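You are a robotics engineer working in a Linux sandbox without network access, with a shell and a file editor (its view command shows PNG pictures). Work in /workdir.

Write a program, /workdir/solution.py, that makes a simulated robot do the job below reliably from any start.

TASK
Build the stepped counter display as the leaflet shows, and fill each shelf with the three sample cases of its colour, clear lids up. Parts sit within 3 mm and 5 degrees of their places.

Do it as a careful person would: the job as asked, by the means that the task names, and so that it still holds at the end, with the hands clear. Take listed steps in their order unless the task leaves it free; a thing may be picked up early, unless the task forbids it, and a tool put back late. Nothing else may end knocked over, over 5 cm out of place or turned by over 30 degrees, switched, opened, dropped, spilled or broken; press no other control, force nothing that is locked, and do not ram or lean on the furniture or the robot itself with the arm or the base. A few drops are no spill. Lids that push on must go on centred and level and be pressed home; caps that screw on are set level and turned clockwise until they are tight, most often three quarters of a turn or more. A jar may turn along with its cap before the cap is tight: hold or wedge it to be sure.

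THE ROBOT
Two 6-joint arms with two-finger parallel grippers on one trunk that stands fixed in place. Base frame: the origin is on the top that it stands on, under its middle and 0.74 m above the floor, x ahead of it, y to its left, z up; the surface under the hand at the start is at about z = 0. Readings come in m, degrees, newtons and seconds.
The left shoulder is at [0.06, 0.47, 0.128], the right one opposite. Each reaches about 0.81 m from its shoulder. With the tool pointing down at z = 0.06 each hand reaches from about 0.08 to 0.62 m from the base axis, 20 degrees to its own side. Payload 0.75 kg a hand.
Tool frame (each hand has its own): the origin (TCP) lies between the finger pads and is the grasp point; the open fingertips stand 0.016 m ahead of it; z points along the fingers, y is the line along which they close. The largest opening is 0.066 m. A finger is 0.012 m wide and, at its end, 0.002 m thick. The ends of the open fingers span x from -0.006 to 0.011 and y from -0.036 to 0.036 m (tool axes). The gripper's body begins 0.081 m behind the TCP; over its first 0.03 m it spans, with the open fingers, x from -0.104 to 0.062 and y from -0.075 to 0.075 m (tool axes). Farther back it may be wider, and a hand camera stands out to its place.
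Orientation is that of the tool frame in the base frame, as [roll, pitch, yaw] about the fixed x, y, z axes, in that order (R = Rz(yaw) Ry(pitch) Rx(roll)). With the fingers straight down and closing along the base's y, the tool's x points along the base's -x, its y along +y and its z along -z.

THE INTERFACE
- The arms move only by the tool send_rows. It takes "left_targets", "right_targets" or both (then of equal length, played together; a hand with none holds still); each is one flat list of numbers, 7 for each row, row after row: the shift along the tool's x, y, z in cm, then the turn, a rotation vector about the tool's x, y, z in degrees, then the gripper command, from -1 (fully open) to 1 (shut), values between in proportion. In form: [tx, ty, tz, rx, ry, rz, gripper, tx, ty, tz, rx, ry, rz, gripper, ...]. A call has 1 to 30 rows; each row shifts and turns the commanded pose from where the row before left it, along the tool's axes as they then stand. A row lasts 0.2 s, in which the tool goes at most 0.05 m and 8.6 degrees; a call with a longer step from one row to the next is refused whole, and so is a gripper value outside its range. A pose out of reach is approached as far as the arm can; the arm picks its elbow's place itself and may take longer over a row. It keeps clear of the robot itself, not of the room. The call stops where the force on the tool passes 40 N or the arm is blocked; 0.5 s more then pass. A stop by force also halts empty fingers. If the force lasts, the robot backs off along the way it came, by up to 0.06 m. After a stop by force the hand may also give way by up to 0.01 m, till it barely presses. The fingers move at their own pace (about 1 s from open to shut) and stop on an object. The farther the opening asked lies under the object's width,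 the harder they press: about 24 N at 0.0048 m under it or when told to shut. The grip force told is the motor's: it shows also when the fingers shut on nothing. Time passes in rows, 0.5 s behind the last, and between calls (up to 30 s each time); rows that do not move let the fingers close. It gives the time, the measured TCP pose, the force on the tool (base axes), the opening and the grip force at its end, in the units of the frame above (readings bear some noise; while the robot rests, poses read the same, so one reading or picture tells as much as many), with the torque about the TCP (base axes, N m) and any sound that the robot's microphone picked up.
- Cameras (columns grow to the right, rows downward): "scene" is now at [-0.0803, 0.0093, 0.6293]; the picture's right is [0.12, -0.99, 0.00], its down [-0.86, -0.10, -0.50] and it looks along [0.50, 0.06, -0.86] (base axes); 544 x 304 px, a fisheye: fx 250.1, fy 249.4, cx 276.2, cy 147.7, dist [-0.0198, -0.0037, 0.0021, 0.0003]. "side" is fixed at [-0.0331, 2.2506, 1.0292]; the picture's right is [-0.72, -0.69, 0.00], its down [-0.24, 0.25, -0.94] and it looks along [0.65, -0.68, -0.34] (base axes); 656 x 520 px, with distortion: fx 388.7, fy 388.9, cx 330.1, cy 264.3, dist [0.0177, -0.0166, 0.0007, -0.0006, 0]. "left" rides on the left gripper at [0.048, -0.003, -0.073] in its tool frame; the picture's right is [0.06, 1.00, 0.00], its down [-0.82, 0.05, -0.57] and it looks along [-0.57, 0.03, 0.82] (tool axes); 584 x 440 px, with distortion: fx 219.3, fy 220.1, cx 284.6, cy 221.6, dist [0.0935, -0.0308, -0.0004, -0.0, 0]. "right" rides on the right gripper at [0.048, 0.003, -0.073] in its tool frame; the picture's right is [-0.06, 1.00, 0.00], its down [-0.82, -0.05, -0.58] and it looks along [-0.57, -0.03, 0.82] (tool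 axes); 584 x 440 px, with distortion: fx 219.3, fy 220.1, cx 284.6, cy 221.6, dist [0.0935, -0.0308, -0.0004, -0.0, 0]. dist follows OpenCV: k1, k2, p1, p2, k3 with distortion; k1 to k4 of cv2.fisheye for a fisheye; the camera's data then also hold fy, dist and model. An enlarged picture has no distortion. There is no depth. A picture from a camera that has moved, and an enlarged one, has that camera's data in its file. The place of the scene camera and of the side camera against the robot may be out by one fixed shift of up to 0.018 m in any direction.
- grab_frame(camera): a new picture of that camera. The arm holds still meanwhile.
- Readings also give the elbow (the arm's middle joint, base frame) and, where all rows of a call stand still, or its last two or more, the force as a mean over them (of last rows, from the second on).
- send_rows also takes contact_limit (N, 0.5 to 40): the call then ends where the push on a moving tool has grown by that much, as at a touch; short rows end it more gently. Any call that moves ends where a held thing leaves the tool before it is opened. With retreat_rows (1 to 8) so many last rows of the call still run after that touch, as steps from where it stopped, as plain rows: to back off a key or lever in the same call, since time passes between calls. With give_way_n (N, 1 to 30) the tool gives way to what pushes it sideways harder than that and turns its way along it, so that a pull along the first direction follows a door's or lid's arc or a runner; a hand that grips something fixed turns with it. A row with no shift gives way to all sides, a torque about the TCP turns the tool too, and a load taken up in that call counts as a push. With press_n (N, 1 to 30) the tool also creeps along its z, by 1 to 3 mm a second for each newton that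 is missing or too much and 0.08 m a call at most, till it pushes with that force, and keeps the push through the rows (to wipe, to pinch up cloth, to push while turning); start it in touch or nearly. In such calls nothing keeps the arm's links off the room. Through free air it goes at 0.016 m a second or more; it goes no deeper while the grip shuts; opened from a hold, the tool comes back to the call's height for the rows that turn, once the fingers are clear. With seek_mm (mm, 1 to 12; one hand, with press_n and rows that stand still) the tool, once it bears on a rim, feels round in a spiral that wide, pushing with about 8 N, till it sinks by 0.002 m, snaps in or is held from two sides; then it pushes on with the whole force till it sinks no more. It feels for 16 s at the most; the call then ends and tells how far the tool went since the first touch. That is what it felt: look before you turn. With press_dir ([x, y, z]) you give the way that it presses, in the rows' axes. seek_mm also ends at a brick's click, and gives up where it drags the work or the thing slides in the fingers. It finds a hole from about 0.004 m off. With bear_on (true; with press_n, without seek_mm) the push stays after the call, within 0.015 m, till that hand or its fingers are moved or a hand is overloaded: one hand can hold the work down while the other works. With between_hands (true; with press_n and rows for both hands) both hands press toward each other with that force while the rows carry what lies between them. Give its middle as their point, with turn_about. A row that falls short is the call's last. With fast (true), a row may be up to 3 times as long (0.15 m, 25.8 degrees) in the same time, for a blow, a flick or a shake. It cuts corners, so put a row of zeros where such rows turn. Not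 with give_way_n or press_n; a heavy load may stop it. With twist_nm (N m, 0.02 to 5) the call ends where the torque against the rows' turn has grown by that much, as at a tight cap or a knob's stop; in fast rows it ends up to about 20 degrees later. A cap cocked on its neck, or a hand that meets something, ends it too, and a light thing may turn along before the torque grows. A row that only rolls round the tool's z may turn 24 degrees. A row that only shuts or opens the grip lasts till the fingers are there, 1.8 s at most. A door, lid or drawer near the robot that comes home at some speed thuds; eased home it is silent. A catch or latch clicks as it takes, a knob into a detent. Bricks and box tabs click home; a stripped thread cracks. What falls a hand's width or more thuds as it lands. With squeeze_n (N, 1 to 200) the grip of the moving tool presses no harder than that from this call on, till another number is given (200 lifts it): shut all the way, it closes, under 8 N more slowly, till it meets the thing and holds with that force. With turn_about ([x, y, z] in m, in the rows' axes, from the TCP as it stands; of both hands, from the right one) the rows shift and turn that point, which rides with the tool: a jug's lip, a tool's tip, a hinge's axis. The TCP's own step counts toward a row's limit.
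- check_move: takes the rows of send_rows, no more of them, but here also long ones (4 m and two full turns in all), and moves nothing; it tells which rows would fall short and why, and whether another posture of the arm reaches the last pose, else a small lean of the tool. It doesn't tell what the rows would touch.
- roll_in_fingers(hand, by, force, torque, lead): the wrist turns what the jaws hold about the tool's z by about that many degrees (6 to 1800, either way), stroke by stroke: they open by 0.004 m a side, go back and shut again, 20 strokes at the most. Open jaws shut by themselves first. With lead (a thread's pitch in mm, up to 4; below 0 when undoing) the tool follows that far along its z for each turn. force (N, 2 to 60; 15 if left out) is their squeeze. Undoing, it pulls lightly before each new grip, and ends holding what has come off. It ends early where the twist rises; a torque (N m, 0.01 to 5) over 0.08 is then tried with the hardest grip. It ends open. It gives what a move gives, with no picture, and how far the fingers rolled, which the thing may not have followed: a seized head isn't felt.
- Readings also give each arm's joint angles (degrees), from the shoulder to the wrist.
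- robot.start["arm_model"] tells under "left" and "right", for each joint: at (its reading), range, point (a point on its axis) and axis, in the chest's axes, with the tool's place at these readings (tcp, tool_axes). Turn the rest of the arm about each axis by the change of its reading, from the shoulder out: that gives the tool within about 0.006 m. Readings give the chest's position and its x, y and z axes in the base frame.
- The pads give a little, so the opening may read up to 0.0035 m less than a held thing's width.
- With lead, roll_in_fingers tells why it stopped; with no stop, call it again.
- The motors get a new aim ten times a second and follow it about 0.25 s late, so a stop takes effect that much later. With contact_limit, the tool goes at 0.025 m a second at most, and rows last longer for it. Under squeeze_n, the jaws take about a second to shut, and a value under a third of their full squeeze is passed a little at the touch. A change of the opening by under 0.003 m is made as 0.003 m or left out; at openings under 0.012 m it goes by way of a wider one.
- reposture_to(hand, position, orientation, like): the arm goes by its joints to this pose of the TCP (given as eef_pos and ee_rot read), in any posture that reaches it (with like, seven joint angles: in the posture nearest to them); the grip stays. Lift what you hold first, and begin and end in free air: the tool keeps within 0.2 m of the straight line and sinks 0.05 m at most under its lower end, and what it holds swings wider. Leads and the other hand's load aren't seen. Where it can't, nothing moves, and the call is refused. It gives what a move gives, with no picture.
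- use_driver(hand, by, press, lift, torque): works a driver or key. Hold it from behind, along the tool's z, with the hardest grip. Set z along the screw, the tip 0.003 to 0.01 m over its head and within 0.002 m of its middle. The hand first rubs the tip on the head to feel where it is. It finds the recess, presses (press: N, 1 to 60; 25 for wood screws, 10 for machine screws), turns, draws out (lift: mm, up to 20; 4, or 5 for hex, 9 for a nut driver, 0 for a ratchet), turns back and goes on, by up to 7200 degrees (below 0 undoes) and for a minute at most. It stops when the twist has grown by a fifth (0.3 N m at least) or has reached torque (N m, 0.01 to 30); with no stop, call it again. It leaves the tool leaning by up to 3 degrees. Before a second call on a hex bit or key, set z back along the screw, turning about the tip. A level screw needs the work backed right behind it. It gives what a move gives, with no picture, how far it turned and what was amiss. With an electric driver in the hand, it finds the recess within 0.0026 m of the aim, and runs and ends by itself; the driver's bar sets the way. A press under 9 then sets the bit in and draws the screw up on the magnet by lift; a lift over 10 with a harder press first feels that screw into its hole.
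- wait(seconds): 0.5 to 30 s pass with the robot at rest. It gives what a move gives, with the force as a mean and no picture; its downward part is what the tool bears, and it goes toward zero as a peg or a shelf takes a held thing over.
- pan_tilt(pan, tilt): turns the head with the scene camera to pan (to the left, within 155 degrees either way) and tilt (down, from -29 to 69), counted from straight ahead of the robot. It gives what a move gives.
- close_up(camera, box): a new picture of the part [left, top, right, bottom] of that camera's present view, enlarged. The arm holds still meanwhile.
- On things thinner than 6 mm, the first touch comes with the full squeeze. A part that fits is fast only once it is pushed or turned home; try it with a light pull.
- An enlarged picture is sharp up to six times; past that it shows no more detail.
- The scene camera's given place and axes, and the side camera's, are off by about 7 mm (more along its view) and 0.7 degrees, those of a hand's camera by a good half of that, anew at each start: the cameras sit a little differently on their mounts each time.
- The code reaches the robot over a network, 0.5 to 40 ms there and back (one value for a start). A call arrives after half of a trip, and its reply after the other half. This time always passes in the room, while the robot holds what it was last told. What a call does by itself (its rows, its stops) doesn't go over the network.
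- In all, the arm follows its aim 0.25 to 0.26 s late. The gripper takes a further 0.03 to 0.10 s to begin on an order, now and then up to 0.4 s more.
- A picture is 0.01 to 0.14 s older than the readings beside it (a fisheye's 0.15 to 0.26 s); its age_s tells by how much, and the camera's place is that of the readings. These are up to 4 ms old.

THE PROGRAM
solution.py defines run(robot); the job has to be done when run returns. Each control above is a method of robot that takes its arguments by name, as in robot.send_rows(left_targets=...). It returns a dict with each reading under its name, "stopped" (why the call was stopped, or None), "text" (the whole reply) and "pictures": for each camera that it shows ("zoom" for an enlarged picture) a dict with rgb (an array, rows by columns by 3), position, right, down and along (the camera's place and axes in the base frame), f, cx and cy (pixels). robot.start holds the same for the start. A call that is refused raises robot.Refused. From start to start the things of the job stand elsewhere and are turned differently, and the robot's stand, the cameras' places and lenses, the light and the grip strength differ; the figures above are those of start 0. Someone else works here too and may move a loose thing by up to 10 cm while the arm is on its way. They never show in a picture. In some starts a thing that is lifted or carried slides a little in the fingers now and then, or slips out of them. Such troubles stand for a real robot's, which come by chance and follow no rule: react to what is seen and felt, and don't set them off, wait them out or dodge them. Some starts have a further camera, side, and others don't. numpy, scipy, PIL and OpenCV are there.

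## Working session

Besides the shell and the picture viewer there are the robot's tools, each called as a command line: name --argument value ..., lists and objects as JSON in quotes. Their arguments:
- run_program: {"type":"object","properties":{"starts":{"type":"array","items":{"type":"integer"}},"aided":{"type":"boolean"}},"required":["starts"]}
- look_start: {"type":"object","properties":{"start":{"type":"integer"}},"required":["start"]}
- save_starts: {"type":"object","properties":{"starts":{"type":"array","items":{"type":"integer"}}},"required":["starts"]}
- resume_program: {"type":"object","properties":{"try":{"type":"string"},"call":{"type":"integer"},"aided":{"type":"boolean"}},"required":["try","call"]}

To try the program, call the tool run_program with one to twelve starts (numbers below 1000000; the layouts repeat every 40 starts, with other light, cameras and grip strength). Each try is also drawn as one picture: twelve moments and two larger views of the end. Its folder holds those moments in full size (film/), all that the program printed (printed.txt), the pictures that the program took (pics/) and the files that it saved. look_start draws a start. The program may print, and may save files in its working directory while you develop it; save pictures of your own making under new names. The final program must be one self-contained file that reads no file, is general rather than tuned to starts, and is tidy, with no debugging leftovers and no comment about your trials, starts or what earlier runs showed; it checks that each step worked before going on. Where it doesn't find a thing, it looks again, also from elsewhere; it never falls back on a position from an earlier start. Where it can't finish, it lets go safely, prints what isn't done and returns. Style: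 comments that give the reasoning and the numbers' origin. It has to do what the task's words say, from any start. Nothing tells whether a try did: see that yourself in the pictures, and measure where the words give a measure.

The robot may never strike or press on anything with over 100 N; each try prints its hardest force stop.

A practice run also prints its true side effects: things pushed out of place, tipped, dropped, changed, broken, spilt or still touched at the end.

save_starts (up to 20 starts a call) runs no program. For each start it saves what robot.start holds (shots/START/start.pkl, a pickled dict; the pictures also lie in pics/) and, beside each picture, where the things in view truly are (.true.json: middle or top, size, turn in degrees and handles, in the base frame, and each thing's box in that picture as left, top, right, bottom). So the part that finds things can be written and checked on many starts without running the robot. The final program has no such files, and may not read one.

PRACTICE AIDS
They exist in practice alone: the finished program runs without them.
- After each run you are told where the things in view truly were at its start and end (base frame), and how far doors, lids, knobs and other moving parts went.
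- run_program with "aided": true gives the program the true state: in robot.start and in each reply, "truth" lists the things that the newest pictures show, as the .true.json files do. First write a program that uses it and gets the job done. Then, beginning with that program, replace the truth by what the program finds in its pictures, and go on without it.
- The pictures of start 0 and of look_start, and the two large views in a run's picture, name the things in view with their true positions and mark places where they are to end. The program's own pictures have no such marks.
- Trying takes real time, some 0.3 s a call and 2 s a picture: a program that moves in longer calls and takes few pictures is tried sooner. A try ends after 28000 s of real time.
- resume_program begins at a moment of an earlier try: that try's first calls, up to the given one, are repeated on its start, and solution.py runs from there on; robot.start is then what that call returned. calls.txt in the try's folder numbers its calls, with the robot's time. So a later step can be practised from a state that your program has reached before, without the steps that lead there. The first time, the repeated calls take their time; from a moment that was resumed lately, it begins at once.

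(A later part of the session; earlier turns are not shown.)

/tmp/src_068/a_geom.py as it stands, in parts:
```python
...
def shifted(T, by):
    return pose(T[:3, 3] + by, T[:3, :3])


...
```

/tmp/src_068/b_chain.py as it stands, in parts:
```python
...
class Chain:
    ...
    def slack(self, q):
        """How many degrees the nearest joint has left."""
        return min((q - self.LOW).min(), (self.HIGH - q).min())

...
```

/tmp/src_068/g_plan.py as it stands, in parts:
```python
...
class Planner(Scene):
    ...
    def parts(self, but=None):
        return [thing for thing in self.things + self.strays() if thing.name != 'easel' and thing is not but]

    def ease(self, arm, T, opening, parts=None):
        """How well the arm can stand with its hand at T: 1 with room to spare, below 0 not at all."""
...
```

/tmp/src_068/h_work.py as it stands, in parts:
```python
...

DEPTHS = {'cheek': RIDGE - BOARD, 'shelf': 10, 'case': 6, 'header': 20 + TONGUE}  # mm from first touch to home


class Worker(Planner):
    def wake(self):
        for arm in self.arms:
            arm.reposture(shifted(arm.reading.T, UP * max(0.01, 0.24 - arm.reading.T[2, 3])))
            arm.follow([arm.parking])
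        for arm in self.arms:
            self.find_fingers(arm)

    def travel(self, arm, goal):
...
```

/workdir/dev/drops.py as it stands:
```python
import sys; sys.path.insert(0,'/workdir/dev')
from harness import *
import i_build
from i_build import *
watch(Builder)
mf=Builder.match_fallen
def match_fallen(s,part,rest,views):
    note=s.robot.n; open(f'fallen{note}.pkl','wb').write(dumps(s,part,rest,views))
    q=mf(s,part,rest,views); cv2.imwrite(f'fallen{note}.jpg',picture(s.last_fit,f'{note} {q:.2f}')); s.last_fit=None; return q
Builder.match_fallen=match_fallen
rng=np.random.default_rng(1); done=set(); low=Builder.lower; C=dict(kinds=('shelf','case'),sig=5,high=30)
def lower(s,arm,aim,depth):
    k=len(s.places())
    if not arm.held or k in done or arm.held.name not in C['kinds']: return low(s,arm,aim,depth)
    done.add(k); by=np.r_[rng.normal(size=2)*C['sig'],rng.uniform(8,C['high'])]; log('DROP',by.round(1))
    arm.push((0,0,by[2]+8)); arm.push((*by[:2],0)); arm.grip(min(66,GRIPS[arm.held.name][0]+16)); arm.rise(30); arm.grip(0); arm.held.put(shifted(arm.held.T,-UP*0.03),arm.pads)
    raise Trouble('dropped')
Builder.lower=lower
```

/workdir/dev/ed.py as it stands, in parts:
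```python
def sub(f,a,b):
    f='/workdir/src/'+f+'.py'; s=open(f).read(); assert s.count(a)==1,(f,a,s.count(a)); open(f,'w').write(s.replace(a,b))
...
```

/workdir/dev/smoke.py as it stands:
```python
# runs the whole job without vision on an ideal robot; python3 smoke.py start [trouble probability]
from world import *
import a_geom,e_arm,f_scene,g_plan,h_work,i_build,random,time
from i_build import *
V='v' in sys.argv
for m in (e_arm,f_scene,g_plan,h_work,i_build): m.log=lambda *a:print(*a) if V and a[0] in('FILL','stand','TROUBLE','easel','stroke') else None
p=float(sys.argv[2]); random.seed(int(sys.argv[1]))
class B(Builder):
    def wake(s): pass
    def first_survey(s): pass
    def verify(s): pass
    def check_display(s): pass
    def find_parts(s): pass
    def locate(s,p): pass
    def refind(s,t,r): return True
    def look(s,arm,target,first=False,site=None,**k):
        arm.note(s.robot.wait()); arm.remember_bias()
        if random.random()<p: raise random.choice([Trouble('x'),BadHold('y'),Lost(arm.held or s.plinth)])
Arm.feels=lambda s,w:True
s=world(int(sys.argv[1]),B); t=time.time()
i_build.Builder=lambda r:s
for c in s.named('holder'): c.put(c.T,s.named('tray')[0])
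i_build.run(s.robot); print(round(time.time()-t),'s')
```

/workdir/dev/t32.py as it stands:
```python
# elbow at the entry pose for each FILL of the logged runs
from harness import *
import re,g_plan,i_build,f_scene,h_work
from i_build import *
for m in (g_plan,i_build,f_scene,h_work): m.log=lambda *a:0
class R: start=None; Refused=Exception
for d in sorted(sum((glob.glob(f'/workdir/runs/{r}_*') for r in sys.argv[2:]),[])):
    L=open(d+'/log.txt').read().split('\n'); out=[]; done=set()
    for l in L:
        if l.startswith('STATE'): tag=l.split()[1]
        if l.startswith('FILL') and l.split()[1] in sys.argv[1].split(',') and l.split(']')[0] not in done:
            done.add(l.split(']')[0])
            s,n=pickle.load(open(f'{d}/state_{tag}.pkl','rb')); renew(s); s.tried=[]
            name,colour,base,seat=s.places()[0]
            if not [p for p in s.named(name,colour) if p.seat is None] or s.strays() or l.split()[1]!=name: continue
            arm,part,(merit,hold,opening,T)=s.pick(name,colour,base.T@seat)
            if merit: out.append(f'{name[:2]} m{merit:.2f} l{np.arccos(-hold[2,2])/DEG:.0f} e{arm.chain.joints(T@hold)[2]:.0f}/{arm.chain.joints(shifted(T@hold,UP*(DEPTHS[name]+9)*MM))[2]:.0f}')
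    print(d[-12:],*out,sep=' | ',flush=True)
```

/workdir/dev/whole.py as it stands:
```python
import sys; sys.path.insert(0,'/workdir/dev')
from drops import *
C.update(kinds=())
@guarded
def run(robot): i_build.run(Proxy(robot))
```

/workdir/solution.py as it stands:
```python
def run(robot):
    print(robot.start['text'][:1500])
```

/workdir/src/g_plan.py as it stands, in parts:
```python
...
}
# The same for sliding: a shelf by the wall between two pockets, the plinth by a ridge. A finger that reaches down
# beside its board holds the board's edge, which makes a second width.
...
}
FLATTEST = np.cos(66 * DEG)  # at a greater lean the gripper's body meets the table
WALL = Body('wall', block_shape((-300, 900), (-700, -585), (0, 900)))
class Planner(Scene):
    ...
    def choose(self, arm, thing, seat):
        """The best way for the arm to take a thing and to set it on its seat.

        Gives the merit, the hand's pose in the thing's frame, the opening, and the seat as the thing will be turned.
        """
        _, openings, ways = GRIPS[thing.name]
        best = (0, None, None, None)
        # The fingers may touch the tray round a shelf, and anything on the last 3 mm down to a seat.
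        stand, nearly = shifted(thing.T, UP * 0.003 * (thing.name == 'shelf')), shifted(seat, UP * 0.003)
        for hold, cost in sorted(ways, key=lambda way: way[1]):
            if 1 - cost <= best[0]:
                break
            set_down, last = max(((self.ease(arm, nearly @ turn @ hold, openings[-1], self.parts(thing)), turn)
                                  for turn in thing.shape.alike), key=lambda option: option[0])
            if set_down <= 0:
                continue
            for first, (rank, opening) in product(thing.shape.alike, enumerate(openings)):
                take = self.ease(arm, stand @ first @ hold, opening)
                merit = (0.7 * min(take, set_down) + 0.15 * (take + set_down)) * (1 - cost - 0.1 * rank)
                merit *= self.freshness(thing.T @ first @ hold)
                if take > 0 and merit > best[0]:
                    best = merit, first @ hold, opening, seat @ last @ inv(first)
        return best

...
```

```bash
cd /workdir/dev; cat > e4.py <<'EOF'
from ed import *
sub('h_work','''DEPTHS = {'cheek': RIDGE - BOARD, 'shelf': 10, 'case': 6, 'header': 20 + TONGUE}  # mm from first touch to home


class Worker''','''class Worker''')
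sub('g_plan','''# The same for sliding: a shelf''','''# The same for sliding: a shelf''')
sub('g_plan','''FLATTEST = np''','''DEPTHS = {'cheek': RIDGE - BOARD, 'shelf': 10, 'case': 6, 'header': 20 + TONGUE}  # mm from first touch to home
FLATTEST = np''')
sub('g_plan','''        for hold, cost in sorted(ways, key=lambda way: way[1]):
            if 1 - cost <= best[0]:
                break
            set_down, last = max(((self.ease(arm, nearly @ turn @ hold, openings[-1], self.parts(thing)), turn)
                                  for turn in thing.shape.alike), key=lambda option: option[0])
''','''        entry = shifted(seat, UP * (DEPTHS[thing.name] + 9) * MM)  # here the arm is the most stretched
        for hold, cost in sorted(ways, key=lambda way: way[1]):
            if 1 - cost <= best[0]:
                break
            set_down, last = max(((min(self.ease(arm, nearly @ turn @ hold, openings[-1], self.parts(thing)),
                                       0.2 + arm.slack(entry @ turn @ hold) / 18), turn)
                                  for turn in thing.shape.alike), key=lambda option: option[0])
''')
EOF
python3 e4.py; sed -n 1,9p ../src/h_work.py; timeout 500 python3 t32.py header,shelf 070 068 058 2>&1 | tail -30; for r in 56 57 58 70; do python3 ok.py $r; done 2>&1 | cut -c1-250
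```

```text
from g_plan import *


# ------------------------------------------------------------------ looking with the hands, taking and moving

class Worker(Planner):
    def wake(self):
        for arm in self.arms:
            arm.reposture(shifted(arm.reading.T, UP * max(0.01, 0.24 - arm.reading.T[2, 3])))
/058_start51 | sh m0.62 l30 e59/58 | sh m0.59 l20 e44/41 | sh m0.64 l20 e45/41 | he m0.88 l30 e57/50
/058_start80 | sh m0.64 l25 e46/44 | sh m0.59 l20 e48/45 | he m0.92 l20 e51/42
/058_start81 | sh m0.66 l20 e50/48 | sh m0.66 l15 e46/42 | sh m0.66 l15 e48/44 | he m0.92 l20 e51/41
/058_start82 | sh m0.67 l15 e47/44 | sh m0.64 l5 e42/38 | he m0.98 l5 e50/40
/058_start83 | sh m0.58 l20 e73/72 | sh m0.56 l20 e64/62 | sh m0.66 l20 e64/61 | he m0.92 l20 e56/47
/058_start84 | sh m0.64 l25 e73/72 | sh m0.67 l15 e65/62 | sh m0.68 l10 e59/56 | he m0.96 l10 e53/43
/058_start86 | sh m0.67 l15 e44/41 | sh m0.63 l5 e40/36 | sh m0.48 l25 e79/77 | he m0.98 l5 e49/39
/058_start93 | sh m0.64 l25 e58/56 | sh m0.65 l20 e47/44 | sh m0.61 l20 e59/56 | he m0.88 l30 e53/45
068_start101 | sh m0.65 l20 e61/59 | sh m0.62 l5 e42/38 | sh m0.70 l5 e48/44 | he m0.96 l10 e52/42
068_start103 | sh m0.54 l20 e69/68 | sh m0.64 l20 e65/63 | sh m0.34 l35 e96/94 | he m0.94 l15 e56/48
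068_start105 | sh m0.62 l20 e72/71 | sh m0.61 l15 e68/66 | sh m0.59 l25 e91/89 | he m0.96 l10 e53/44
068_start107 | sh m0.53 l20 e75/74 | sh m0.58 l20 e66/64 | sh m0.65 l20 e66/63 | he m0.92 l20 e58/50
070_start120 | sh m0.63 l30 e52/50 | sh m0.58 l20 e44/41 | he m0.90 l25 e57/49
070_start124 | sh m0.63 l30 e76/75 | sh m0.59 l15 e63/61 | sh m0.70 l10 e59/57 | he m0.96 l10 e53/44
070_start130 | sh m0.63 l20 e42/39 | sh m0.60 l15 e49/46 | sh m0.65 l25 e73/70 | he m0.94 l15 e57/48
start44 ['shelf pink x3', '[shelf yellow: the right arm stopped: a pose is out of ]']
start51 ['[shelf yellow: the right arm stopped: stopped in row 11]']
start55 ['cheek wood x4']
start57 ['[None: the plinth is not where it was]', 'shelf pink x3', 'case yellow x2']
start58 ['cheek wood x4', '[case pink: the case is not where it was]', 'case pink x2']
start59 ['[case teal: the case is not where it was]']
start6 []
start80 ['cheek wood x4', '[shelf teal: the right arm stopped: stopped in row 6 ]', 'case teal x2', 'header blue x2']
start51 ['[None: the plinth is not where it was]']
start80 ['[None: the fingers missed the plinth]']
start81 []
start82 []
start83 ['cheek wood x4']
start84 []
start86 []
start93 []
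start51 ['cheek wood x4', 'shelf pink x5', 'case teal x2']
start80 ['[None: the fingers do not get round the plinth]', '[case teal: the left arm stopped: stopped in row 14 ]', 'case yellow x2', 'header blue x2']
start81 ['[None: the plinth is not where it was]']
start82 ['[shelf pink: the right arm stopped: stopped in row 16]', 'shelf pink x3', '[shelf yellow: the shelf is not where it was]']
start83 ['header blue x2']
start84 []
start86 []
start93 ['header blue x2']
start120 []
start124 ['shelf teal x3', '[case pink: the fingers missed the case]']
start130 ['[shelf pink: the shelf is not where it was]', '[shelf pink: the shelf does not go in]', 'shelf pink x3', 'shelf teal x3', 'header blue x3']
```

```bash
cd /workdir/dev; cp whole.py ../solution.py; cp -r ../src /tmp/src_072; python3 smoke.py 6 0.03 2>&1 | tail -3; df -h /workdir | tail -1
```

```text
Trying again: the plinth is not where it was
The display is built and filled.
10 s
/dev/vda        252G   39G   43G  48% /
```

run_program --starts '[132,133,134,135,136,137,138,139,140,141,142,143]'

```text
start 132: the program ran to its end; ended at 1089 s after 958 calls; force stops 0; side effects: none; picture: runs/072_start132/film.png
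truly, at the start (base frame, m): display plinth middle [0.554, -0.078, 0.011], turned -110.0 degrees; stepped cheek middle [0.53, 0.137, 0.055], turned 90.0 degrees; stepped cheek middle [0.53, 0.185, 0.055], turned 90.0 degrees; display shelf middle [0.547, -0.365, 0.009], turned 95.0 degrees; sample case middle [0.521, 0.378, 0.013], turned 175.0 degrees; sample case middle [0.595, 0.293, 0.013], turned 78.0 degrees; sample case middle [0.44, 0.367, 0.013], turned -69.0 degrees; display shelf middle [0.473, -0.371, 0.009], turned 95.0 degrees; sample case middle [0.605, 0.355, 0.013], turned 93.0 degrees; sample case middle [0.455, 0.235, 0.013], turned 93.0 degrees; sample case middle [0.608, 0.235, 0.013], turned 0.0 degrees; display shelf middle [0.621, -0.359, 0.009], turned 95.0 degrees; sample case middle [0.455, 0.295, 0.013], turned 98.0 degrees; sample case middle [0.365, 0.279, 0.009], turned 119.0 degrees; sample case middle [0.516, 0.311, 0.013], turned -14.0 degrees; header sign middle [0.412, -0.376, 0.042], turned 95.0 degrees
truly, at the end (base frame, m): display plinth middle [0.434, -0.038, 0.011], turned 29.0 degrees; stepped cheek middle [0.511, 0.005, 0.06], turned -151.0 degrees; stepped cheek middle [0.357, -0.082, 0.06], turned -151.0 degrees; display shelf middle [0.405, 0.014, 0.038], turned 29.0 degrees; sample case middle [0.358, -0.013, 0.046], turned -151.0 degrees; sample case middle [0.406, 0.014, 0.046], turned 119.0 degrees; sample case middle [0.453, 0.04, 0.046], turned 30.0 degrees; display shelf middle [0.431, -0.032, 0.06], turned 29.0 degrees; sample case middle [0.479, -0.006, 0.068], turned 119.0 degrees; sample case middle [0.385, -0.058, 0.068], turned -151.0 degrees; sample case middle [0.432, -0.032, 0.068], turned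 -61.0 degrees; display shelf middle [0.456, -0.077, 0.082], turned 29.0 degrees; sample case middle [0.41, -0.104, 0.09], turned 119.0 degrees; sample case middle [0.504, -0.051, 0.09], turned 29.0 degrees; sample case middle [0.457, -0.077, 0.09], turned 29.0 degrees; header sign middle [0.472, -0.106, 0.119], turned 29.0 degrees
The display is built and filled.

start 133: the program ran to its end; ended at 1005 s after 919 calls; force stops 0; side effects: none; picture: runs/072_start133/film.png
truly, at the start (base frame, m): display plinth middle [0.52, 0.037, 0.011], turned 82.0 degrees; stepped cheek middle [0.521, 0.204, 0.055], turned 90.0 degrees; stepped cheek middle [0.521, 0.252, 0.055], turned 90.0 degrees; display shelf middle [0.54, -0.243, 0.009], turned 98.0 degrees; sample case middle [0.522, 0.362, 0.013], turned 83.0 degrees; sample case middle [0.597, 0.301, 0.013], turned 83.0 degrees; sample case middle [0.408, 0.365, 0.013], turned 40.0 degrees; display shelf middle [0.467, -0.254, 0.009], turned 98.0 degrees; sample case middle [0.579, 0.422, 0.013], turned -3.0 degrees; sample case middle [0.408, 0.299, 0.013], turned 92.0 degrees; sample case middle [0.522, 0.302, 0.013], turned 98.0 degrees; display shelf middle [0.613, -0.232, 0.009], turned 98.0 degrees; sample case middle [0.467, 0.335, 0.013], turned 92.0 degrees; sample case middle [0.485, 0.414, 0.013], turned -86.0 degrees; sample case middle [0.597, 0.361, 0.013], turned 88.0 degrees; header sign middle [0.405, -0.263, 0.042], turned 98.0 degrees
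truly, at the end (base frame, m): display plinth middle [0.469, 0.015, 0.011], turned -130.0 degrees; stepped cheek middle [0.413, -0.053, 0.06], turned -130.0 degrees; stepped cheek middle [0.526, 0.082, 0.06], turned -130.0 degrees; display shelf middle [0.424, 0.053, 0.038], turned 50.0 degrees; sample case middle [0.458, 0.093, 0.046], turned 140.0 degrees; sample case middle [0.389, 0.01, 0.046], turned 140.0 degrees; sample case middle [0.424, 0.052, 0.046], turned 140.0 degrees; display shelf middle [0.464, 0.019, 0.06], turned -130.0 degrees; sample case middle [0.429, -0.023, 0.068], turned 50.0 degrees; sample case middle [0.499, 0.06, 0.068], turned 50.0 degrees; sample case middle [0.464, 0.019, 0.068], turned 140.0 degrees; display shelf middle [0.503, -0.014, 0.082], turned 50.0 degrees; sample case middle [0.469, -0.057, 0.09], turned 140.0 degrees; sample case middle [0.538, 0.028, 0.09], turned -39.0 degrees; sample case middle [0.504, -0.014, 0.09], turned 140.0 degrees; header sign middle [0.529, -0.034, 0.119], turned 50.0 degrees
The display is built and filled.

start 134: the program ran to its end; ended at 1141 s after 1047 calls; force stops 0; side effects: none; picture: runs/072_start134/film.png
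truly, at the start (base frame, m): display plinth middle [0.577, -0.034, 0.011], turned -91.0 degrees; stepped cheek middle [0.53, 0.137, 0.055], turned 90.0 degrees; stepped cheek middle [0.53, 0.185, 0.055], turned 90.0 degrees; display shelf middle [0.56, -0.34, 0.009], turned 96.0 degrees; sample case middle [0.53, 0.295, 0.013], turned 83.0 degrees; sample case middle [0.616, 0.235, 0.013], turned 146.0 degrees; sample case middle [0.46, 0.374, 0.013], turned -143.0 degrees; display shelf middle [0.487, -0.347, 0.009], turned 96.0 degrees; sample case middle [0.475, 0.309, 0.013], turned -10.0 degrees; sample case middle [0.589, 0.299, 0.013], turned -43.0 degrees; sample case middle [0.53, 0.235, 0.013], turned 98.0 degrees; display shelf middle [0.634, -0.332, 0.009], turned 96.0 degrees; sample case middle [0.362, 0.261, 0.009], turned 99.0 degrees; sample case middle [0.363, 0.369, 0.009], turned 112.0 degrees; sample case middle [0.603, 0.369, 0.013], turned 113.0 degrees; header sign middle [0.425, -0.354, 0.042], turned 96.0 degrees
truly, at the end (base frame, m): display plinth middle [0.455, -0.038, 0.011], turned -140.0 degrees; stepped cheek middle [0.388, -0.095, 0.06], turned -140.0 degrees; stepped cheek middle [0.523, 0.018, 0.06], turned -140.0 degrees; display shelf middle [0.417, 0.007, 0.038], turned 40.0 degrees; sample case middle [0.458, 0.041, 0.046], turned 40.0 degrees; sample case middle [0.418, 0.007, 0.046], turned 130.0 degrees; sample case middle [0.375, -0.028, 0.046], turned -140.0 degrees; display shelf middle [0.45, -0.033, 0.06], turned 40.0 degrees; sample case middle [0.492, 0.001, 0.068], turned 40.0 degrees; sample case middle [0.408, -0.067, 0.068], turned -50.0 degrees; sample case middle [0.45, -0.034, 0.068], turned 130.0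 degrees; display shelf middle [0.484, -0.073, 0.082], turned -140.0 degrees; sample case middle [0.442, -0.108, 0.09], turned -140.0 degrees; sample case middle [0.524, -0.038, 0.09], turned 41.0 degrees; sample case middle [0.483, -0.073, 0.09], turned 129.0 degrees; header sign middle [0.505, -0.097, 0.119], turned 40.0 degrees
The display is built and filled.

start 135: the program ran to its end; ended at 1399 s after 1411 calls; force stops 0; side effects: none; picture: runs/072_start135/film.png
truly, at the start (base frame, m): display plinth middle [0.513, -0.042, 0.011], turned 73.0 degrees; stepped cheek middle [0.53, 0.137, 0.055], turned 90.0 degrees; stepped cheek middle [0.53, 0.185, 0.055], turned 90.0 degrees; display shelf middle [0.555, -0.342, 0.009], turned 84.0 degrees; sample case middle [0.53, 0.295, 0.013], turned 83.0 degrees; sample case middle [0.605, 0.235, 0.013], turned 83.0 degrees; sample case middle [0.363, 0.249, 0.009], turned 43.0 degrees; display shelf middle [0.481, -0.334, 0.009], turned 84.0 degrees; sample case middle [0.36, 0.315, 0.009], turned 157.0 degrees; sample case middle [0.455, 0.235, 0.013], turned 93.0 degrees; sample case middle [0.53, 0.235, 0.013], turned 98.0 degrees; display shelf middle [0.629, -0.35, 0.009], turned 84.0 degrees; sample case middle [0.455, 0.295, 0.013], turned 98.0 degrees; sample case middle [0.538, 0.376, 0.013], turned -2.0 degrees; sample case middle [0.605, 0.295, 0.013], turned 88.0 degrees; header sign middle [0.42, -0.327, 0.042], turned 84.0 degrees
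truly, at the end (base frame, m): display plinth middle [0.44, -0.046, 0.011], turned -150.0 degrees; stepped cheek middle [0.365, -0.091, 0.06], turned -150.0 degrees; stepped cheek middle [0.517, -0.001, 0.06], turned -149.0 degrees; display shelf middle [0.411, 0.006, 0.038], turned -150.0 degrees; sample case middle [0.458, 0.033, 0.046], turned 121.0 degrees; sample case middle [0.365, -0.022, 0.046], turned 31.0 degrees; sample case middle [0.411, 0.005, 0.046], turned -60.0 degrees; display shelf middle [0.437, -0.04, 0.06], turned -150.0 degrees; sample case middle [0.436, -0.04, 0.068], turned 30.0 degrees; sample case middle [0.484, -0.012, 0.068], turned -150.0 degrees; sample case middle [0.39, -0.068, 0.068], turned 121.0 degrees; display shelf middle [0.463, -0.084, 0.082], turned 30.0 degrees; sample case middle [0.51, -0.057, 0.09], turned 120.0 degrees; sample case middle [0.417, -0.112, 0.09], turned 31.0 degrees; sample case middle [0.463, -0.084, 0.09], turned 120.0 degrees; header sign middle [0.48, -0.112, 0.119], turned -150.0 degrees
Trying again: the case does not go in
The display is built and filled.

start 136: the program ran to its end; ended at 1063 s after 999 calls; force stops 0; side effects: none; picture: runs/072_start136/film.png
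truly, at the start (base frame, m): display plinth middle [0.563, -0.059, 0.011], turned 169.0 degrees; stepped cheek middle [0.53, 0.137, 0.055], turned 90.0 degrees; stepped cheek middle [0.53, 0.185, 0.055], turned 90.0 degrees; display shelf middle [0.527, -0.35, 0.009], turned 78.0 degrees; sample case middle [0.546, 0.297, 0.013], turned -89.0 degrees; sample case middle [0.605, 0.235, 0.013], turned 83.0 degrees; sample case middle [0.47, 0.343, 0.013], turned 104.0 degrees; display shelf middle [0.454, -0.335, 0.009], turned 78.0 degrees; sample case middle [0.36, 0.324, 0.009], turned -150.0 degrees; sample case middle [0.455, 0.235, 0.013], turned 93.0 degrees; sample case middle [0.53, 0.235, 0.013], turned 98.0 degrees; display shelf middle [0.599, -0.365, 0.009], turned 78.0 degrees; sample case middle [0.612, 0.375, 0.013], turned -29.0 degrees; sample case middle [0.53, 0.355, 0.013], turned 88.0 degrees; sample case middle [0.605, 0.295, 0.013], turned 88.0 degrees; header sign middle [0.394, -0.322, 0.042], turned 78.0 degrees
truly, at the end (base frame, m): display plinth middle [0.449, -0.037, 0.011], turned 28.0 degrees; stepped cheek middle [0.527, 0.005, 0.06], turned -152.0 degrees; stepped cheek middle [0.372, -0.079, 0.06], turned -152.0 degrees; display shelf middle [0.421, 0.015, 0.038], turned 28.0 degrees; sample case middle [0.469, 0.04, 0.046], turned -62.0 degrees; sample case middle [0.421, 0.014, 0.046], turned 29.0 degrees; sample case middle [0.374, -0.011, 0.046], turned -151.0 degrees; display shelf middle [0.445, -0.031, 0.06], turned -152.0 degrees; sample case middle [0.494, -0.005, 0.068], turned -61.0 degrees; sample case middle [0.399, -0.057, 0.068], turned 118.0 degrees; sample case middle [0.446, -0.031, 0.068], turned 119.0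 degrees; display shelf middle [0.47, -0.076, 0.082], turned 28.0 degrees; sample case middle [0.518, -0.051, 0.09], turned -152.0 degrees; sample case middle [0.423, -0.103, 0.09], turned 118.0 degrees; sample case middle [0.471, -0.077, 0.09], turned 118.0 degrees; header sign middle [0.487, -0.105, 0.119], turned -151.0 degrees
The display is built and filled.

start 137: the program ran to its end; ended at 1069 s after 981 calls; force stops 0; side effects: none; picture: runs/072_start137/film.png
truly, at the start (base frame, m): display plinth middle [0.544, -0.079, 0.011], turned 148.0 degrees; stepped cheek middle [0.53, 0.137, 0.055], turned 90.0 degrees; stepped cheek middle [0.53, 0.185, 0.055], turned 90.0 degrees; display shelf middle [0.552, -0.372, 0.009], turned 82.0 degrees; sample case middle [0.53, 0.295, 0.013], turned 83.0 degrees; sample case middle [0.605, 0.235, 0.013], turned 83.0 degrees; sample case middle [0.476, 0.374, 0.013], turned 106.0 degrees; display shelf middle [0.479, -0.362, 0.009], turned 82.0 degrees; sample case middle [0.61, 0.377, 0.013], turned -76.0 degrees; sample case middle [0.455, 0.235, 0.013], turned 93.0 degrees; sample case middle [0.428, 0.297, 0.013], turned -21.0 degrees; display shelf middle [0.626, -0.382, 0.009], turned 82.0 degrees; sample case middle [0.364, 0.257, 0.009], turned 131.0 degrees; sample case middle [0.53, 0.355, 0.013], turned 88.0 degrees; sample case middle [0.605, 0.295, 0.013], turned 88.0 degrees; header sign middle [0.418, -0.353, 0.042], turned 82.0 degrees
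truly, at the end (base frame, m): display plinth middle [0.439, -0.038, 0.011], turned 30.0 degrees; stepped cheek middle [0.515, 0.005, 0.06], turned -150.0 degrees; stepped cheek middle [0.362, -0.082, 0.06], turned -150.0 degrees; display shelf middle [0.409, 0.013, 0.038], turned 30.0 degrees; sample case middle [0.457, 0.04, 0.046], turned 120.0 degrees; sample case middle [0.41, 0.013, 0.046], turned 30.0 degrees; sample case middle [0.363, -0.014, 0.046], turned 120.0 degrees; display shelf middle [0.436, -0.032, 0.06], turned -150.0 degrees; sample case middle [0.483, -0.005, 0.068], turned -60.0 degrees; sample case middle [0.388, -0.059, 0.068], turned 120.0 degrees; sample case middle [0.436, -0.032, 0.068], turned 30.0 degrees; display shelf middle [0.461, -0.077, 0.082], turned -150.0 degrees; sample case middle [0.462, -0.077, 0.09], turned 30.0 degrees; sample case middle [0.509, -0.051, 0.09], turned 119.0 degrees; sample case middle [0.415, -0.103, 0.09], turned 120.0 degrees; header sign middle [0.478, -0.105, 0.119], turned -150.0 degrees
The display is built and filled.

start 138: the program ran to its end; ended at 1065 s after 962 calls; force stops 0; side effects: none; picture: runs/072_start138/film.png
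truly, at the start (base frame, m): display plinth middle [0.51, -0.041, 0.011], turned 159.0 degrees; stepped cheek middle [0.53, 0.137, 0.055], turned 90.0 degrees; stepped cheek middle [0.53, 0.185, 0.055], turned 90.0 degrees; display shelf middle [0.57, -0.35, 0.009], turned 76.0 degrees; sample case middle [0.543, 0.272, 0.013], turned 140.0 degrees; sample case middle [0.605, 0.235, 0.013], turned 83.0 degrees; sample case middle [0.474, 0.349, 0.013], turned 34.0 degrees; display shelf middle [0.498, -0.331, 0.009], turned 76.0 degrees; sample case middle [0.605, 0.355, 0.013], turned 93.0 degrees; sample case middle [0.42, 0.221, 0.013], turned 177.0 degrees; sample case middle [0.367, 0.353, 0.009], turned 67.0 degrees; display shelf middle [0.641, -0.368, 0.009], turned 76.0 degrees; sample case middle [0.414, 0.293, 0.013], turned 83.0 degrees; sample case middle [0.53, 0.355, 0.013], turned 88.0 degrees; sample case middle [0.605, 0.295, 0.013], turned 88.0 degrees; header sign middle [0.438, -0.316, 0.042], turned 76.0 degrees
truly, at the end (base frame, m): display plinth middle [0.463, -0.04, 0.011], turned 39.0 degrees; stepped cheek middle [0.396, -0.096, 0.06], turned -141.0 degrees; stepped cheek middle [0.532, 0.015, 0.06], turned -141.0 degrees; display shelf middle [0.426, 0.005, 0.038], turned -141.0 degrees; sample case middle [0.385, -0.029, 0.046], turned -141.0 degrees; sample case middle [0.427, 0.005, 0.046], turned 39.0 degrees; sample case middle [0.468, 0.04, 0.046], turned 129.0 degrees; display shelf middle [0.459, -0.035, 0.06], turned -141.0 degrees; sample case middle [0.502, -0.001, 0.068], turned 129.0 degrees; sample case middle [0.417, -0.069, 0.068], turned 130.0 degrees; sample case middle [0.459, -0.034, 0.068], turned 39.0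 degrees; display shelf middle [0.492, -0.075, 0.082], turned 39.0 degrees; sample case middle [0.492, -0.076, 0.09], turned 129.0 degrees; sample case middle [0.45, -0.109, 0.09], turned 129.0 degrees; sample case middle [0.535, -0.041, 0.09], turned 129.0 degrees; header sign middle [0.513, -0.1, 0.119], turned -140.0 degrees
The display is built and filled.

start 139: the program ran to its end; ended at 1166 s after 1036 calls; force stops 0; side effects: none; picture: runs/072_start139/film.png
truly, at the start (base frame, m): display plinth middle [0.5, -0.035, 0.011], turned 90.0 degrees; stepped cheek middle [0.543, 0.129, 0.055], turned 91.0 degrees; stepped cheek middle [0.542, 0.177, 0.055], turned 91.0 degrees; display shelf middle [0.566, -0.286, 0.009], turned 86.0 degrees; sample case middle [0.361, 0.23, 0.009], turned -145.0 degrees; sample case middle [0.616, 0.229, 0.013], turned 84.0 degrees; sample case middle [0.446, 0.311, 0.013], turned 14.0 degrees; display shelf middle [0.492, -0.281, 0.009], turned 86.0 degrees; sample case middle [0.613, 0.349, 0.013], turned 94.0 degrees; sample case middle [0.466, 0.225, 0.013], turned 94.0 degrees; sample case middle [0.541, 0.227, 0.013], turned 99.0 degrees; display shelf middle [0.64, -0.292, 0.009], turned 86.0 degrees; sample case middle [0.368, 0.334, 0.009], turned -9.0 degrees; sample case middle [0.538, 0.347, 0.013], turned 89.0 degrees; sample case middle [0.615, 0.289, 0.013], turned 89.0 degrees; header sign middle [0.431, -0.276, 0.042], turned 86.0 degrees
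truly, at the end (base frame, m): display plinth middle [0.407, -0.012, 0.011], turned -109.0 degrees; stepped cheek middle [0.379, -0.095, 0.06], turned -109.0 degrees; stepped cheek middle [0.436, 0.071, 0.06], turned -109.0 degrees; display shelf middle [0.351, 0.007, 0.038], turned 71.0 degrees; sample case middle [0.333, -0.044, 0.046], turned -18.0 degrees; sample case middle [0.351, 0.007, 0.046], turned 71.0 degrees; sample case middle [0.368, 0.058, 0.046], turned -19.0 degrees; display shelf middle [0.4, -0.01, 0.06], turned -108.0 degrees; sample case middle [0.384, -0.061, 0.068], turned 162.0 degrees; sample case middle [0.417, 0.042, 0.068], turned 71.0 degrees; sample case middle [0.4, -0.01, 0.068], turned 161.0 degrees; display shelf middle [0.449, -0.027, 0.082], turned 72.0 degrees; sample case middle [0.433, -0.077, 0.09], turned 72.0 degrees; sample case middle [0.467, 0.025, 0.09], turned 162.0 degrees; sample case middle [0.45, -0.026, 0.09], turned 72.0 degrees; header sign middle [0.481, -0.036, 0.119], turned -109.0 degrees
The display is built and filled.

start 140: the program ran to its end; ended at 1039 s after 976 calls; force stops 0; side effects: none; picture: runs/072_start140/film.png
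truly, at the start (base frame, m): display plinth middle [0.568, -0.064, 0.011], turned -88.0 degrees; stepped cheek middle [0.53, 0.144, 0.055], turned 89.0 degrees; stepped cheek middle [0.531, 0.192, 0.055], turned 89.0 degrees; display shelf middle [0.54, -0.331, 0.009], turned 85.0 degrees; sample case middle [0.533, 0.302, 0.013], turned 82.0 degrees; sample case middle [0.607, 0.24, 0.013], turned 82.0 degrees; sample case middle [0.459, 0.363, 0.013], turned 82.0 degrees; display shelf middle [0.466, -0.325, 0.009], turned 85.0 degrees; sample case middle [0.609, 0.36, 0.013], turned 92.0 degrees; sample case middle [0.457, 0.243, 0.013], turned 92.0 degrees; sample case middle [0.532, 0.242, 0.013], turned 97.0 degrees; display shelf middle [0.613, -0.337, 0.009], turned 85.0 degrees; sample case middle [0.458, 0.303, 0.013], turned 97.0 degrees; sample case middle [0.518, 0.354, 0.013], turned 86.0 degrees; sample case middle [0.593, 0.31, 0.013], turned 7.0 degrees; header sign middle [0.404, -0.32, 0.042], turned 85.0 degrees
truly, at the end (base frame, m): display plinth middle [0.457, -0.044, 0.011], turned 40.0 degrees; stepped cheek middle [0.525, 0.013, 0.06], turned -140.0 degrees; stepped cheek middle [0.39, -0.101, 0.06], turned -140.0 degrees; display shelf middle [0.419, 0.001, 0.038], turned -140.0 degrees; sample case middle [0.378, -0.034, 0.046], turned 130.0 degrees; sample case middle [0.42, 0.001, 0.046], turned 40.0 degrees; sample case middle [0.46, 0.035, 0.046], turned 130.0 degrees; display shelf middle [0.453, -0.038, 0.06], turned 40.0 degrees; sample case middle [0.412, -0.074, 0.068], turned 130.0 degrees; sample case middle [0.495, -0.004, 0.068], turned 130.0 degrees; sample case middle [0.453, -0.039, 0.068], turned 130.0 degrees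; display shelf middle [0.486, -0.078, 0.082], turned 40.0 degrees; sample case middle [0.527, -0.044, 0.09], turned 130.0 degrees; sample case middle [0.445, -0.114, 0.09], turned 130.0 degrees; sample case middle [0.486, -0.079, 0.09], turned 40.0 degrees; header sign middle [0.405, -0.32, 0.042], turned 85.0 degrees
Trying again: the header is not where it was
Giving up: match_fallen() takes 4 positional arguments but 5 were given
Not in place: blue header

start 141: the program ran to its end; ended at 1051 s after 970 calls; force stops 0; side effects: none; picture: runs/072_start141/film.png
truly, at the start (base frame, m): display plinth middle [0.57, -0.081, 0.011], turned -21.0 degrees; stepped cheek middle [0.53, 0.137, 0.055], turned 90.0 degrees; stepped cheek middle [0.53, 0.185, 0.055], turned 90.0 degrees; display shelf middle [0.542, -0.376, 0.009], turned 85.0 degrees; sample case middle [0.513, 0.298, 0.013], turned -5.0 degrees; sample case middle [0.605, 0.235, 0.013], turned 83.0 degrees; sample case middle [0.366, 0.356, 0.009], turned 159.0 degrees; display shelf middle [0.468, -0.369, 0.009], turned 85.0 degrees; sample case middle [0.447, 0.239, 0.013], turned 108.0 degrees; sample case middle [0.366, 0.288, 0.009], turned 33.0 degrees; sample case middle [0.53, 0.235, 0.013], turned 98.0 degrees; display shelf middle [0.615, -0.383, 0.009], turned 85.0 degrees; sample case middle [0.455, 0.295, 0.013], turned 98.0 degrees; sample case middle [0.53, 0.355, 0.013], turned 88.0 degrees; sample case middle [0.605, 0.295, 0.013], turned 88.0 degrees; header sign middle [0.406, -0.363, 0.042], turned 85.0 degrees
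truly, at the end (base frame, m): display plinth middle [0.443, -0.042, 0.011], turned -139.0 degrees; stepped cheek middle [0.376, -0.1, 0.06], turned -139.0 degrees; stepped cheek middle [0.51, 0.015, 0.06], turned -139.0 degrees; display shelf middle [0.404, 0.002, 0.038], turned 41.0 degrees; sample case middle [0.445, 0.037, 0.046], turned 41.0 degrees; sample case middle [0.404, 0.002, 0.046], turned 40.0 degrees; sample case middle [0.363, -0.034, 0.046], turned 131.0 degrees; display shelf middle [0.438, -0.037, 0.06], turned -139.0 degrees; sample case middle [0.479, -0.002, 0.068], turned 131.0 degrees; sample case middle [0.397, -0.072, 0.068], turned -49.0 degrees; sample case middle [0.438, -0.037, 0.068], turned 131.0 degrees; display shelf middle [0.472, -0.076, 0.082], turned -139.0 degrees; sample case middle [0.513, -0.041, 0.09], turned 131.0 degrees; sample case middle [0.431, -0.111, 0.09], turned 130.0 degrees; sample case middle [0.471, -0.076, 0.09], turned 131.0 degrees; header sign middle [0.493, -0.101, 0.119], turned -139.0 degrees
The display is built and filled.

start 142: the program ran to its end; ended at 1167 s after 1094 calls; force stops 0; side effects: none; picture: runs/072_start142/film.png
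truly, at the start (base frame, m): display plinth middle [0.508, -0.047, 0.011], turned 86.0 degrees; stepped cheek middle [0.534, 0.141, 0.055], turned 90.0 degrees; stepped cheek middle [0.534, 0.189, 0.055], turned 90.0 degrees; display shelf middle [0.541, -0.338, 0.009], turned 86.0 degrees; sample case middle [0.534, 0.299, 0.013], turned 83.0 degrees; sample case middle [0.609, 0.239, 0.013], turned 83.0 degrees; sample case middle [0.459, 0.359, 0.013], turned 83.0 degrees; display shelf middle [0.468, -0.333, 0.009], turned 86.0 degrees; sample case middle [0.609, 0.359, 0.013], turned 93.0 degrees; sample case middle [0.439, 0.238, 0.013], turned -163.0 degrees; sample case middle [0.361, 0.296, 0.009], turned 123.0 degrees; display shelf middle [0.615, -0.343, 0.009], turned 86.0 degrees; sample case middle [0.442, 0.303, 0.013], turned 3.0 degrees; sample case middle [0.534, 0.359, 0.013], turned 88.0 degrees; sample case middle [0.609, 0.299, 0.013], turned 88.0 degrees; header sign middle [0.406, -0.329, 0.042], turned 86.0 degrees
truly, at the end (base frame, m): display plinth middle [0.443, -0.024, 0.011], turned -160.0 degrees; stepped cheek middle [0.526, 0.005, 0.06], turned -160.0 degrees; stepped cheek middle [0.36, -0.054, 0.06], turned -160.0 degrees; display shelf middle [0.424, 0.032, 0.038], turned -160.0 degrees; sample case middle [0.374, 0.013, 0.046], turned 109.0 degrees; sample case middle [0.424, 0.031, 0.046], turned 20.0 degrees; sample case middle [0.475, 0.05, 0.046], turned 110.0 degrees; display shelf middle [0.441, -0.017, 0.06], turned 20.0 degrees; sample case middle [0.39, -0.036, 0.068], turned 110.0 degrees; sample case middle [0.491, 0.0, 0.068], turned -70.0 degrees; sample case middle [0.441, -0.018, 0.068], turned -161.0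 degrees; display shelf middle [0.458, -0.066, 0.082], turned -160.0 degrees; sample case middle [0.407, -0.085, 0.09], turned 20.0 degrees; sample case middle [0.509, -0.049, 0.09], turned 110.0 degrees; sample case middle [0.458, -0.067, 0.09], turned 110.0 degrees; header sign middle [0.47, -0.096, 0.119], turned -160.0 degrees
The display is built and filled.

start 143: the program ran to its end; ended at 1158 s after 1070 calls; force stops 0; side effects: none; picture: runs/072_start143/film.png
truly, at the start (base frame, m): display plinth middle [0.519, -0.029, 0.011], turned -11.0 degrees; stepped cheek middle [0.53, 0.137, 0.055], turned 90.0 degrees; stepped cheek middle [0.53, 0.185, 0.055], turned 90.0 degrees; display shelf middle [0.575, -0.29, 0.009], turned 89.0 degrees; sample case middle [0.365, 0.325, 0.009], turned -170.0 degrees; sample case middle [0.572, 0.23, 0.013], turned -100.0 degrees; sample case middle [0.44, 0.352, 0.013], turned 13.0 degrees; display shelf middle [0.501, -0.289, 0.009], turned 89.0 degrees; sample case middle [0.605, 0.355, 0.013], turned 93.0 degrees; sample case middle [0.547, 0.289, 0.013], turned 141.0 degrees; sample case middle [0.514, 0.226, 0.013], turned -47.0 degrees; display shelf middle [0.649, -0.291, 0.009], turned 89.0 degrees; sample case middle [0.431, 0.23, 0.013], turned -174.0 degrees; sample case middle [0.53, 0.355, 0.013], turned 88.0 degrees; sample case middle [0.605, 0.295, 0.013], turned 88.0 degrees; header sign middle [0.439, -0.288, 0.042], turned 89.0 degrees
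truly, at the end (base frame, m): display plinth middle [0.44, -0.029, 0.011], turned -138.0 degrees; stepped cheek middle [0.375, -0.088, 0.06], turned -138.0 degrees; stepped cheek middle [0.506, 0.03, 0.06], turned -138.0 degrees; display shelf middle [0.4, 0.016, 0.038], turned 42.0 degrees; sample case middle [0.36, -0.021, 0.046], turned 132.0 degrees; sample case middle [0.4, 0.016, 0.046], turned -138.0 degrees; sample case middle [0.44, 0.051, 0.046], turned 42.0 degrees; display shelf middle [0.436, -0.023, 0.06], turned 42.0 degrees; sample case middle [0.395, -0.06, 0.068], turned 132.0 degrees; sample case middle [0.476, 0.012, 0.068], turned -138.0 degrees; sample case middle [0.436, -0.023, 0.068], turned 42.0 degrees; display shelf middle [0.47, -0.062, 0.082], turned -138.0 degrees; sample case middle [0.431, -0.097, 0.09], turned -137.0 degrees; sample case middle [0.511, -0.026, 0.09], turned 132.0 degrees; sample case middle [0.471, -0.062, 0.09], turned 132.0 degrees; header sign middle [0.492, -0.086, 0.119], turned 42.0 degrees
The display is built and filled.
```

```bash
cd /workdir/dev; grep -n "match_fallen" drops.py harness.py; ./lg 72:140 '.' 200 | awk '/FILL header/{n++} n>=1' | head -40; ./lg 72:135 'TROUBLE|FILL|PLACED|seen|lower|lifted' 200 | grep -B34 -A12 TROUBLE
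```

```text
drops.py:6:mf=Builder.match_fallen
drops.py:7:def match_fallen(s,part,rest,views):
drops.py:10:Builder.match_fallen=match_fallen
FILL header blue [-77.0 0.0 81.0] right 0.92 [397.5 -317.9 4.0 0.0 0.0 175.4] [-0.0 -1.2 68.6 -116.4 116.4 20.5]
look right header q0.35 all0.53 [[22 47] [57 57]]  by [-0.5 -1.1 -5.7 0.6 0.4 0.2] 
TROUBLE the header is not where it was
STATE 18 call 953
refind plinth wood q0.67 c0.86 [-0.1 0.5 0.1 -0.1 -0.2 -0.1] 
refind easel None q0.73 c1.00 [-0.0 0.1 -0.1 0.0 -0.1 -0.0] 
refind tray None q0.80 c1.00 [-0.5 -0.1 0.3 0.0 -0.1 0.2] 
refind tray None q0.73 c1.00 [0.5 -0.1 0.1 0.0 -0.0 0.2] 
find header blue [ 402.2 -318.4    4. ] -4 q0.83 c0.98
sighted [-22.0 13.6 0.1 0.0 0.1 0.0] [418.0 -334.1 2.1 0.0 0.0 175.5]
look right tray q0.76 all0.76 [[61 64]]  by [0.9 -0.2 1.6 -0.1 -0.6 0.0] 
CRASH Traceback (most recent call last):
  File "/workdir/dev/harness.py" line 60 in g
    try: return f(*a)
                ~^^^^
  File "/workdir/src/i_build.py" line 270 in recover
    self.locate(lost)
    ~~~~~~~~~~~^^^^^^
  File "/workdir/src/i_build.py" line 129 in locate
    quality = self.match_fallen(part rest guesses[:8] views)
TypeError: match_fallen() takes 4 positional arguments but 5 were given
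PLACED case pink [ 0.2 -0.4  0.4] 0.3
FILL case pink [0.0 0.0 4.0] left 0.77 [362.2 241.0 0.0 0.0 0.0 44.3] [-0.0 -0.2 25.4 119.3 119.3 -15.7]
lifted 34.0 [361.1 242.1 36.1 -0.1 0.2 44.8]
  seen [-2.1 6.4 58.9 -2.4 1.7 -0.1]
  seen [-0.6 0.2 14.4 -0.2 0.1 0.2]
  lower [-0.4 -0.2 5.7] [-0.4 -0.6 4.5] [-0.1 -0.6 3.5] [-0.0 -0.6 3.4] [0.1 -0.7 3.3] [0.1 -0.7 3.3] [0.2 -0.8 3.3]
  seen [-0.1 -0.7 3.4 -1.2 -0.2 0.1]
  seen [0.1 -0.2 17.2 -0.1 -0.1 -0.4]
  lower [0.5 0.6 5.5] [0.1 0.2 4.0] [0.1 -0.3 3.6] [0.1 -0.3 3.4] [0.1 -0.4 3.3] [0.2 -0.6 3.3] [0.1 -0.7 3.3]
  seen [-0.1 -0.6 3.5 -0.6 -0.3 -0.1]
  seen [0.5 1.4 18.9 0.1 -0.0 -0.1]
  lower [-0.4 0.2 5.8] [-0.1 -1.3 5.0] [0.0 -1.6 4.6] [0.3 -0.5 3.5] [0.2 -0.3 3.1] [0.2 -0.3 3.0] [0.3 -0.5 3.0]
  seen [0.1 -0.6 3.4 -0.6 -0.2 0.2]
  seen [-0.4 0.9 17.4 -0.1 -0.0 0.1]
  lower [-0.2 0.0 7.4] [-0.1 0.5 4.5] [-0.4 0.0 3.9] [-0.3 -0.3 3.8] [-0.3 -0.5 3.4] [-0.2 -0.5 3.4] [-0.2 -0.5 3.3]
  seen [-0.2 -0.6 3.4 -1.6 -0.3 0.1]
  seen [0.7 -0.1 16.7 0.3 0.0 0.1]
  lower [0.0 -0.7 7.7] [0.1 -0.8 5.7] [0.0 -0.1 3.3] [0.1 -0.3 3.1] [0.1 -0.3 3.1] [0.2 -0.4 3.0] [0.1 -0.4 3.0]
  seen [0.2 -0.6 3.2 -0.8 -0.2 0.1]
  seen [0.6 -0.5 20.8 -0.4 -0.0 -0.0]
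  lower [-0.5 -0.0 5.2] [-0.4 -0.1 3.9] [-0.4 -0.2 3.5] [-0.2 -0.4 3.2] [-0.2 -0.5 3.1] [-0.1 -0.5 3.0] [-0.1 -0.6 3.0]
  seen [-0.2 -0.6 3.3 -0.7 -0.2 0.0]
  seen [0.4 -0.5 19.1 -0.3 -0.0 -0.5]
  lower [0.3 0.3 4.9] [0.4 -0.1 4.2] [0.5 -0.5 3.0] [0.6 -0.5 2.9] [0.6 -0.6 2.8] [0.6 -0.6 2.8] [0.6 -0.7 2.8]
  seen [0.3 -0.5 3.1 -0.6 0.0 0.4]
  seen [0.3 -0.5 20.2 -0.4 -0.1 -0.1]
  lower [-0.1 -1.2 7.2] [0.1 -0.5 4.7] [-0.1 -0.7 4.1] [-0.1 -0.6 2.9] [-0.1 -0.5 2.9] [-0.1 -0.6 2.9] [0.0 -0.7 2.9]
  seen [-0.0 -0.6 3.2 -0.8 0.1 0.0]
  seen [0.1 0.9 20.3 0.0 0.0 -0.1]
  lower [-0.5 -0.4 5.2] [-0.2 -1.0 4.5] [-0.0 -0.5 2.9] [0.0 -0.6 2.9] [0.0 -0.6 2.9] [0.1 -0.7 2.9] [0.2 -0.7 2.9]
  seen [0.1 -0.7 3.2 -1.1 -0.3 0.0]
  seen [0.0 -0.7 17.0 -0.1 0.1 -0.2]
  lower [0.5 -0.7 6.1] [0.5 -0.2 4.4] [0.6 -0.4 3.2] [0.7 -0.5 3.0] [0.7 -0.5 2.8] [0.7 -0.5 2.8] [0.7 -0.6 2.8]
  seen [0.5 -0.6 3.1 -1.2 -0.1 0.0]
TROUBLE the case does not go in
  seen [-1.9 2.8 33.9 -0.6 -0.8 1.0]
  seen [-3.0 -2.2 15.5 -0.2 0.5 0.9]
  lower [-0.1 0.7 10.4] [0.3 0.2 9.5] [0.5 -0.5 7.9] [0.5 -1.0 5.5] [0.7 -0.7 4.1] [0.6 0.4 1.9] [0.6 0.1 0.2]
  seen [-0.0 -1.1 -0.0 0.0 -0.0 0.0]
FILL case pink [0.0 0.0 4.0] left 0.79 [362.6 243.6 0.0 0.0 0.0 45.2] [-5.5 0.0 26.1 0.0 145.0 -0.0]
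lifted 33.8 [361.6 240.0 37.0 -0.2 0.4 44.7]
  seen [-1.2 -3.4 54.7 -0.2 0.8 -0.0]
  seen [-0.4 -1.2 13.1 -0.1 0.0 0.3]
  lower [0.1 0.7 6.3] [0.9 1.2 4.7] [1.3 1.3 4.7] [1.4 1.2 4.2] [1.9 1.3 4.1] [1.8 1.3 3.9] [1.8 1.2 3.7]
  seen [1.1 0.9 3.5 0.1 -0.9 0.7]
  seen [0.3 -0.3 19.4 -0.1 -0.4 -0.3]
  lower [-1.8 0.6 7.1] [-2.1 0.3 4.4] [-1.0 0.2 1.3] [-0.4 0.5 0.5]
```

```bash
cd /workdir/dev; (cat slips.py; echo "C.update(count={})") > whole.py; grep -n "ov [0-9]" ../runs/072_start140/log.txt | tail -3; n=$(grep -B2 "look right header" ../runs/072_start140/log.txt | grep "ov " | tail -1 | awk '{print $2}'); echo $n; python3 -c "
import cv2; cv2.imwrite('v/t.png',cv2.imread('../runs/072_start140/ov%03d.jpg'%$n))"; sed -n '/^class Fit/,$p' ../src/c_vision.py | sed -n '/def hunt/,/^    def [a-z]*(/p' | head -60
```

```text
740:   ov 100 after call 944
746:   ov 101 after call 951
756:   ov 102 after call 966
101
    def hunt(self, keep=8):
        """For a first guess as rough as its spread: scores many random poses on the edge maps, lets the
        best climb by ever smaller random steps, refines the few highest and keeps the one with the most edge."""
        pieces = self.cut(self.sights, border=-10)
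        self.results = []  # DBG
        if not pieces:
            return self
        thinning = sum(len(p.points) for p in pieces) // 400 + 1
        scorers = [p.scorer(self.free, thinning) for p in pieces]
        slopes = np.concatenate([p.slopes(self.free) for p in pieces])
        stiffness = np.einsum('nij,nik->jk', slopes, slopes) / len(slopes)
        random, count = np.random.default_rng(0), len(self.weight)
        steps = np.zeros((1, count))
        # Pixels that a step moves the edges by, blur of the maps, tries from each pose, poses kept.
        for stride, blur, tries, kept in ((999, 3, 16000, 150), (5, 2, 40, 100), (3, 1, 40, 60), (2, 0, 40, 40), (1, 0, 40, 40)):
            scatter = np.linalg.inv(self.weight + stiffness / stride ** 2)
            moves = np.r_[random.multivariate_normal(np.zeros(count), scatter, tries - 1), np.zeros((1, count))]
            tried = (steps[:, None] + moves).reshape(-1, count)
            scores = sum(score(tried, blur) for score in scorers) - 0.3 * (tried @ self.weight * tried).sum(1)
            best = scores.reshape(-1, tries).argmax(1) + tries * np.arange(len(steps)) if len(steps) > 1 else np.arange(tries)
            steps = tried[best[np.argsort(-scores[best])[:kept]]]
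        start, chosen, results = self.state(), [], []
        for step in [np.zeros(count), *steps]:
            if len(chosen) < keep and all((step - other) @ stiffness @ (step - other) > 6 for other in chosen):
                chosen.append(step)
                self.restore([local @ from_step(s) for local, s in zip(start, step.reshape(-1, 6))])
                results.append((self.refine(((6, 2.5), (4, 1.3))).merit(), self.state()))
        self.results = [round(float(results[0][0])), round(float(max(r[0] for r in results)))]  # DBG
        self.restore(max(results, key=lambda result: result[0])[1])
        return self
```

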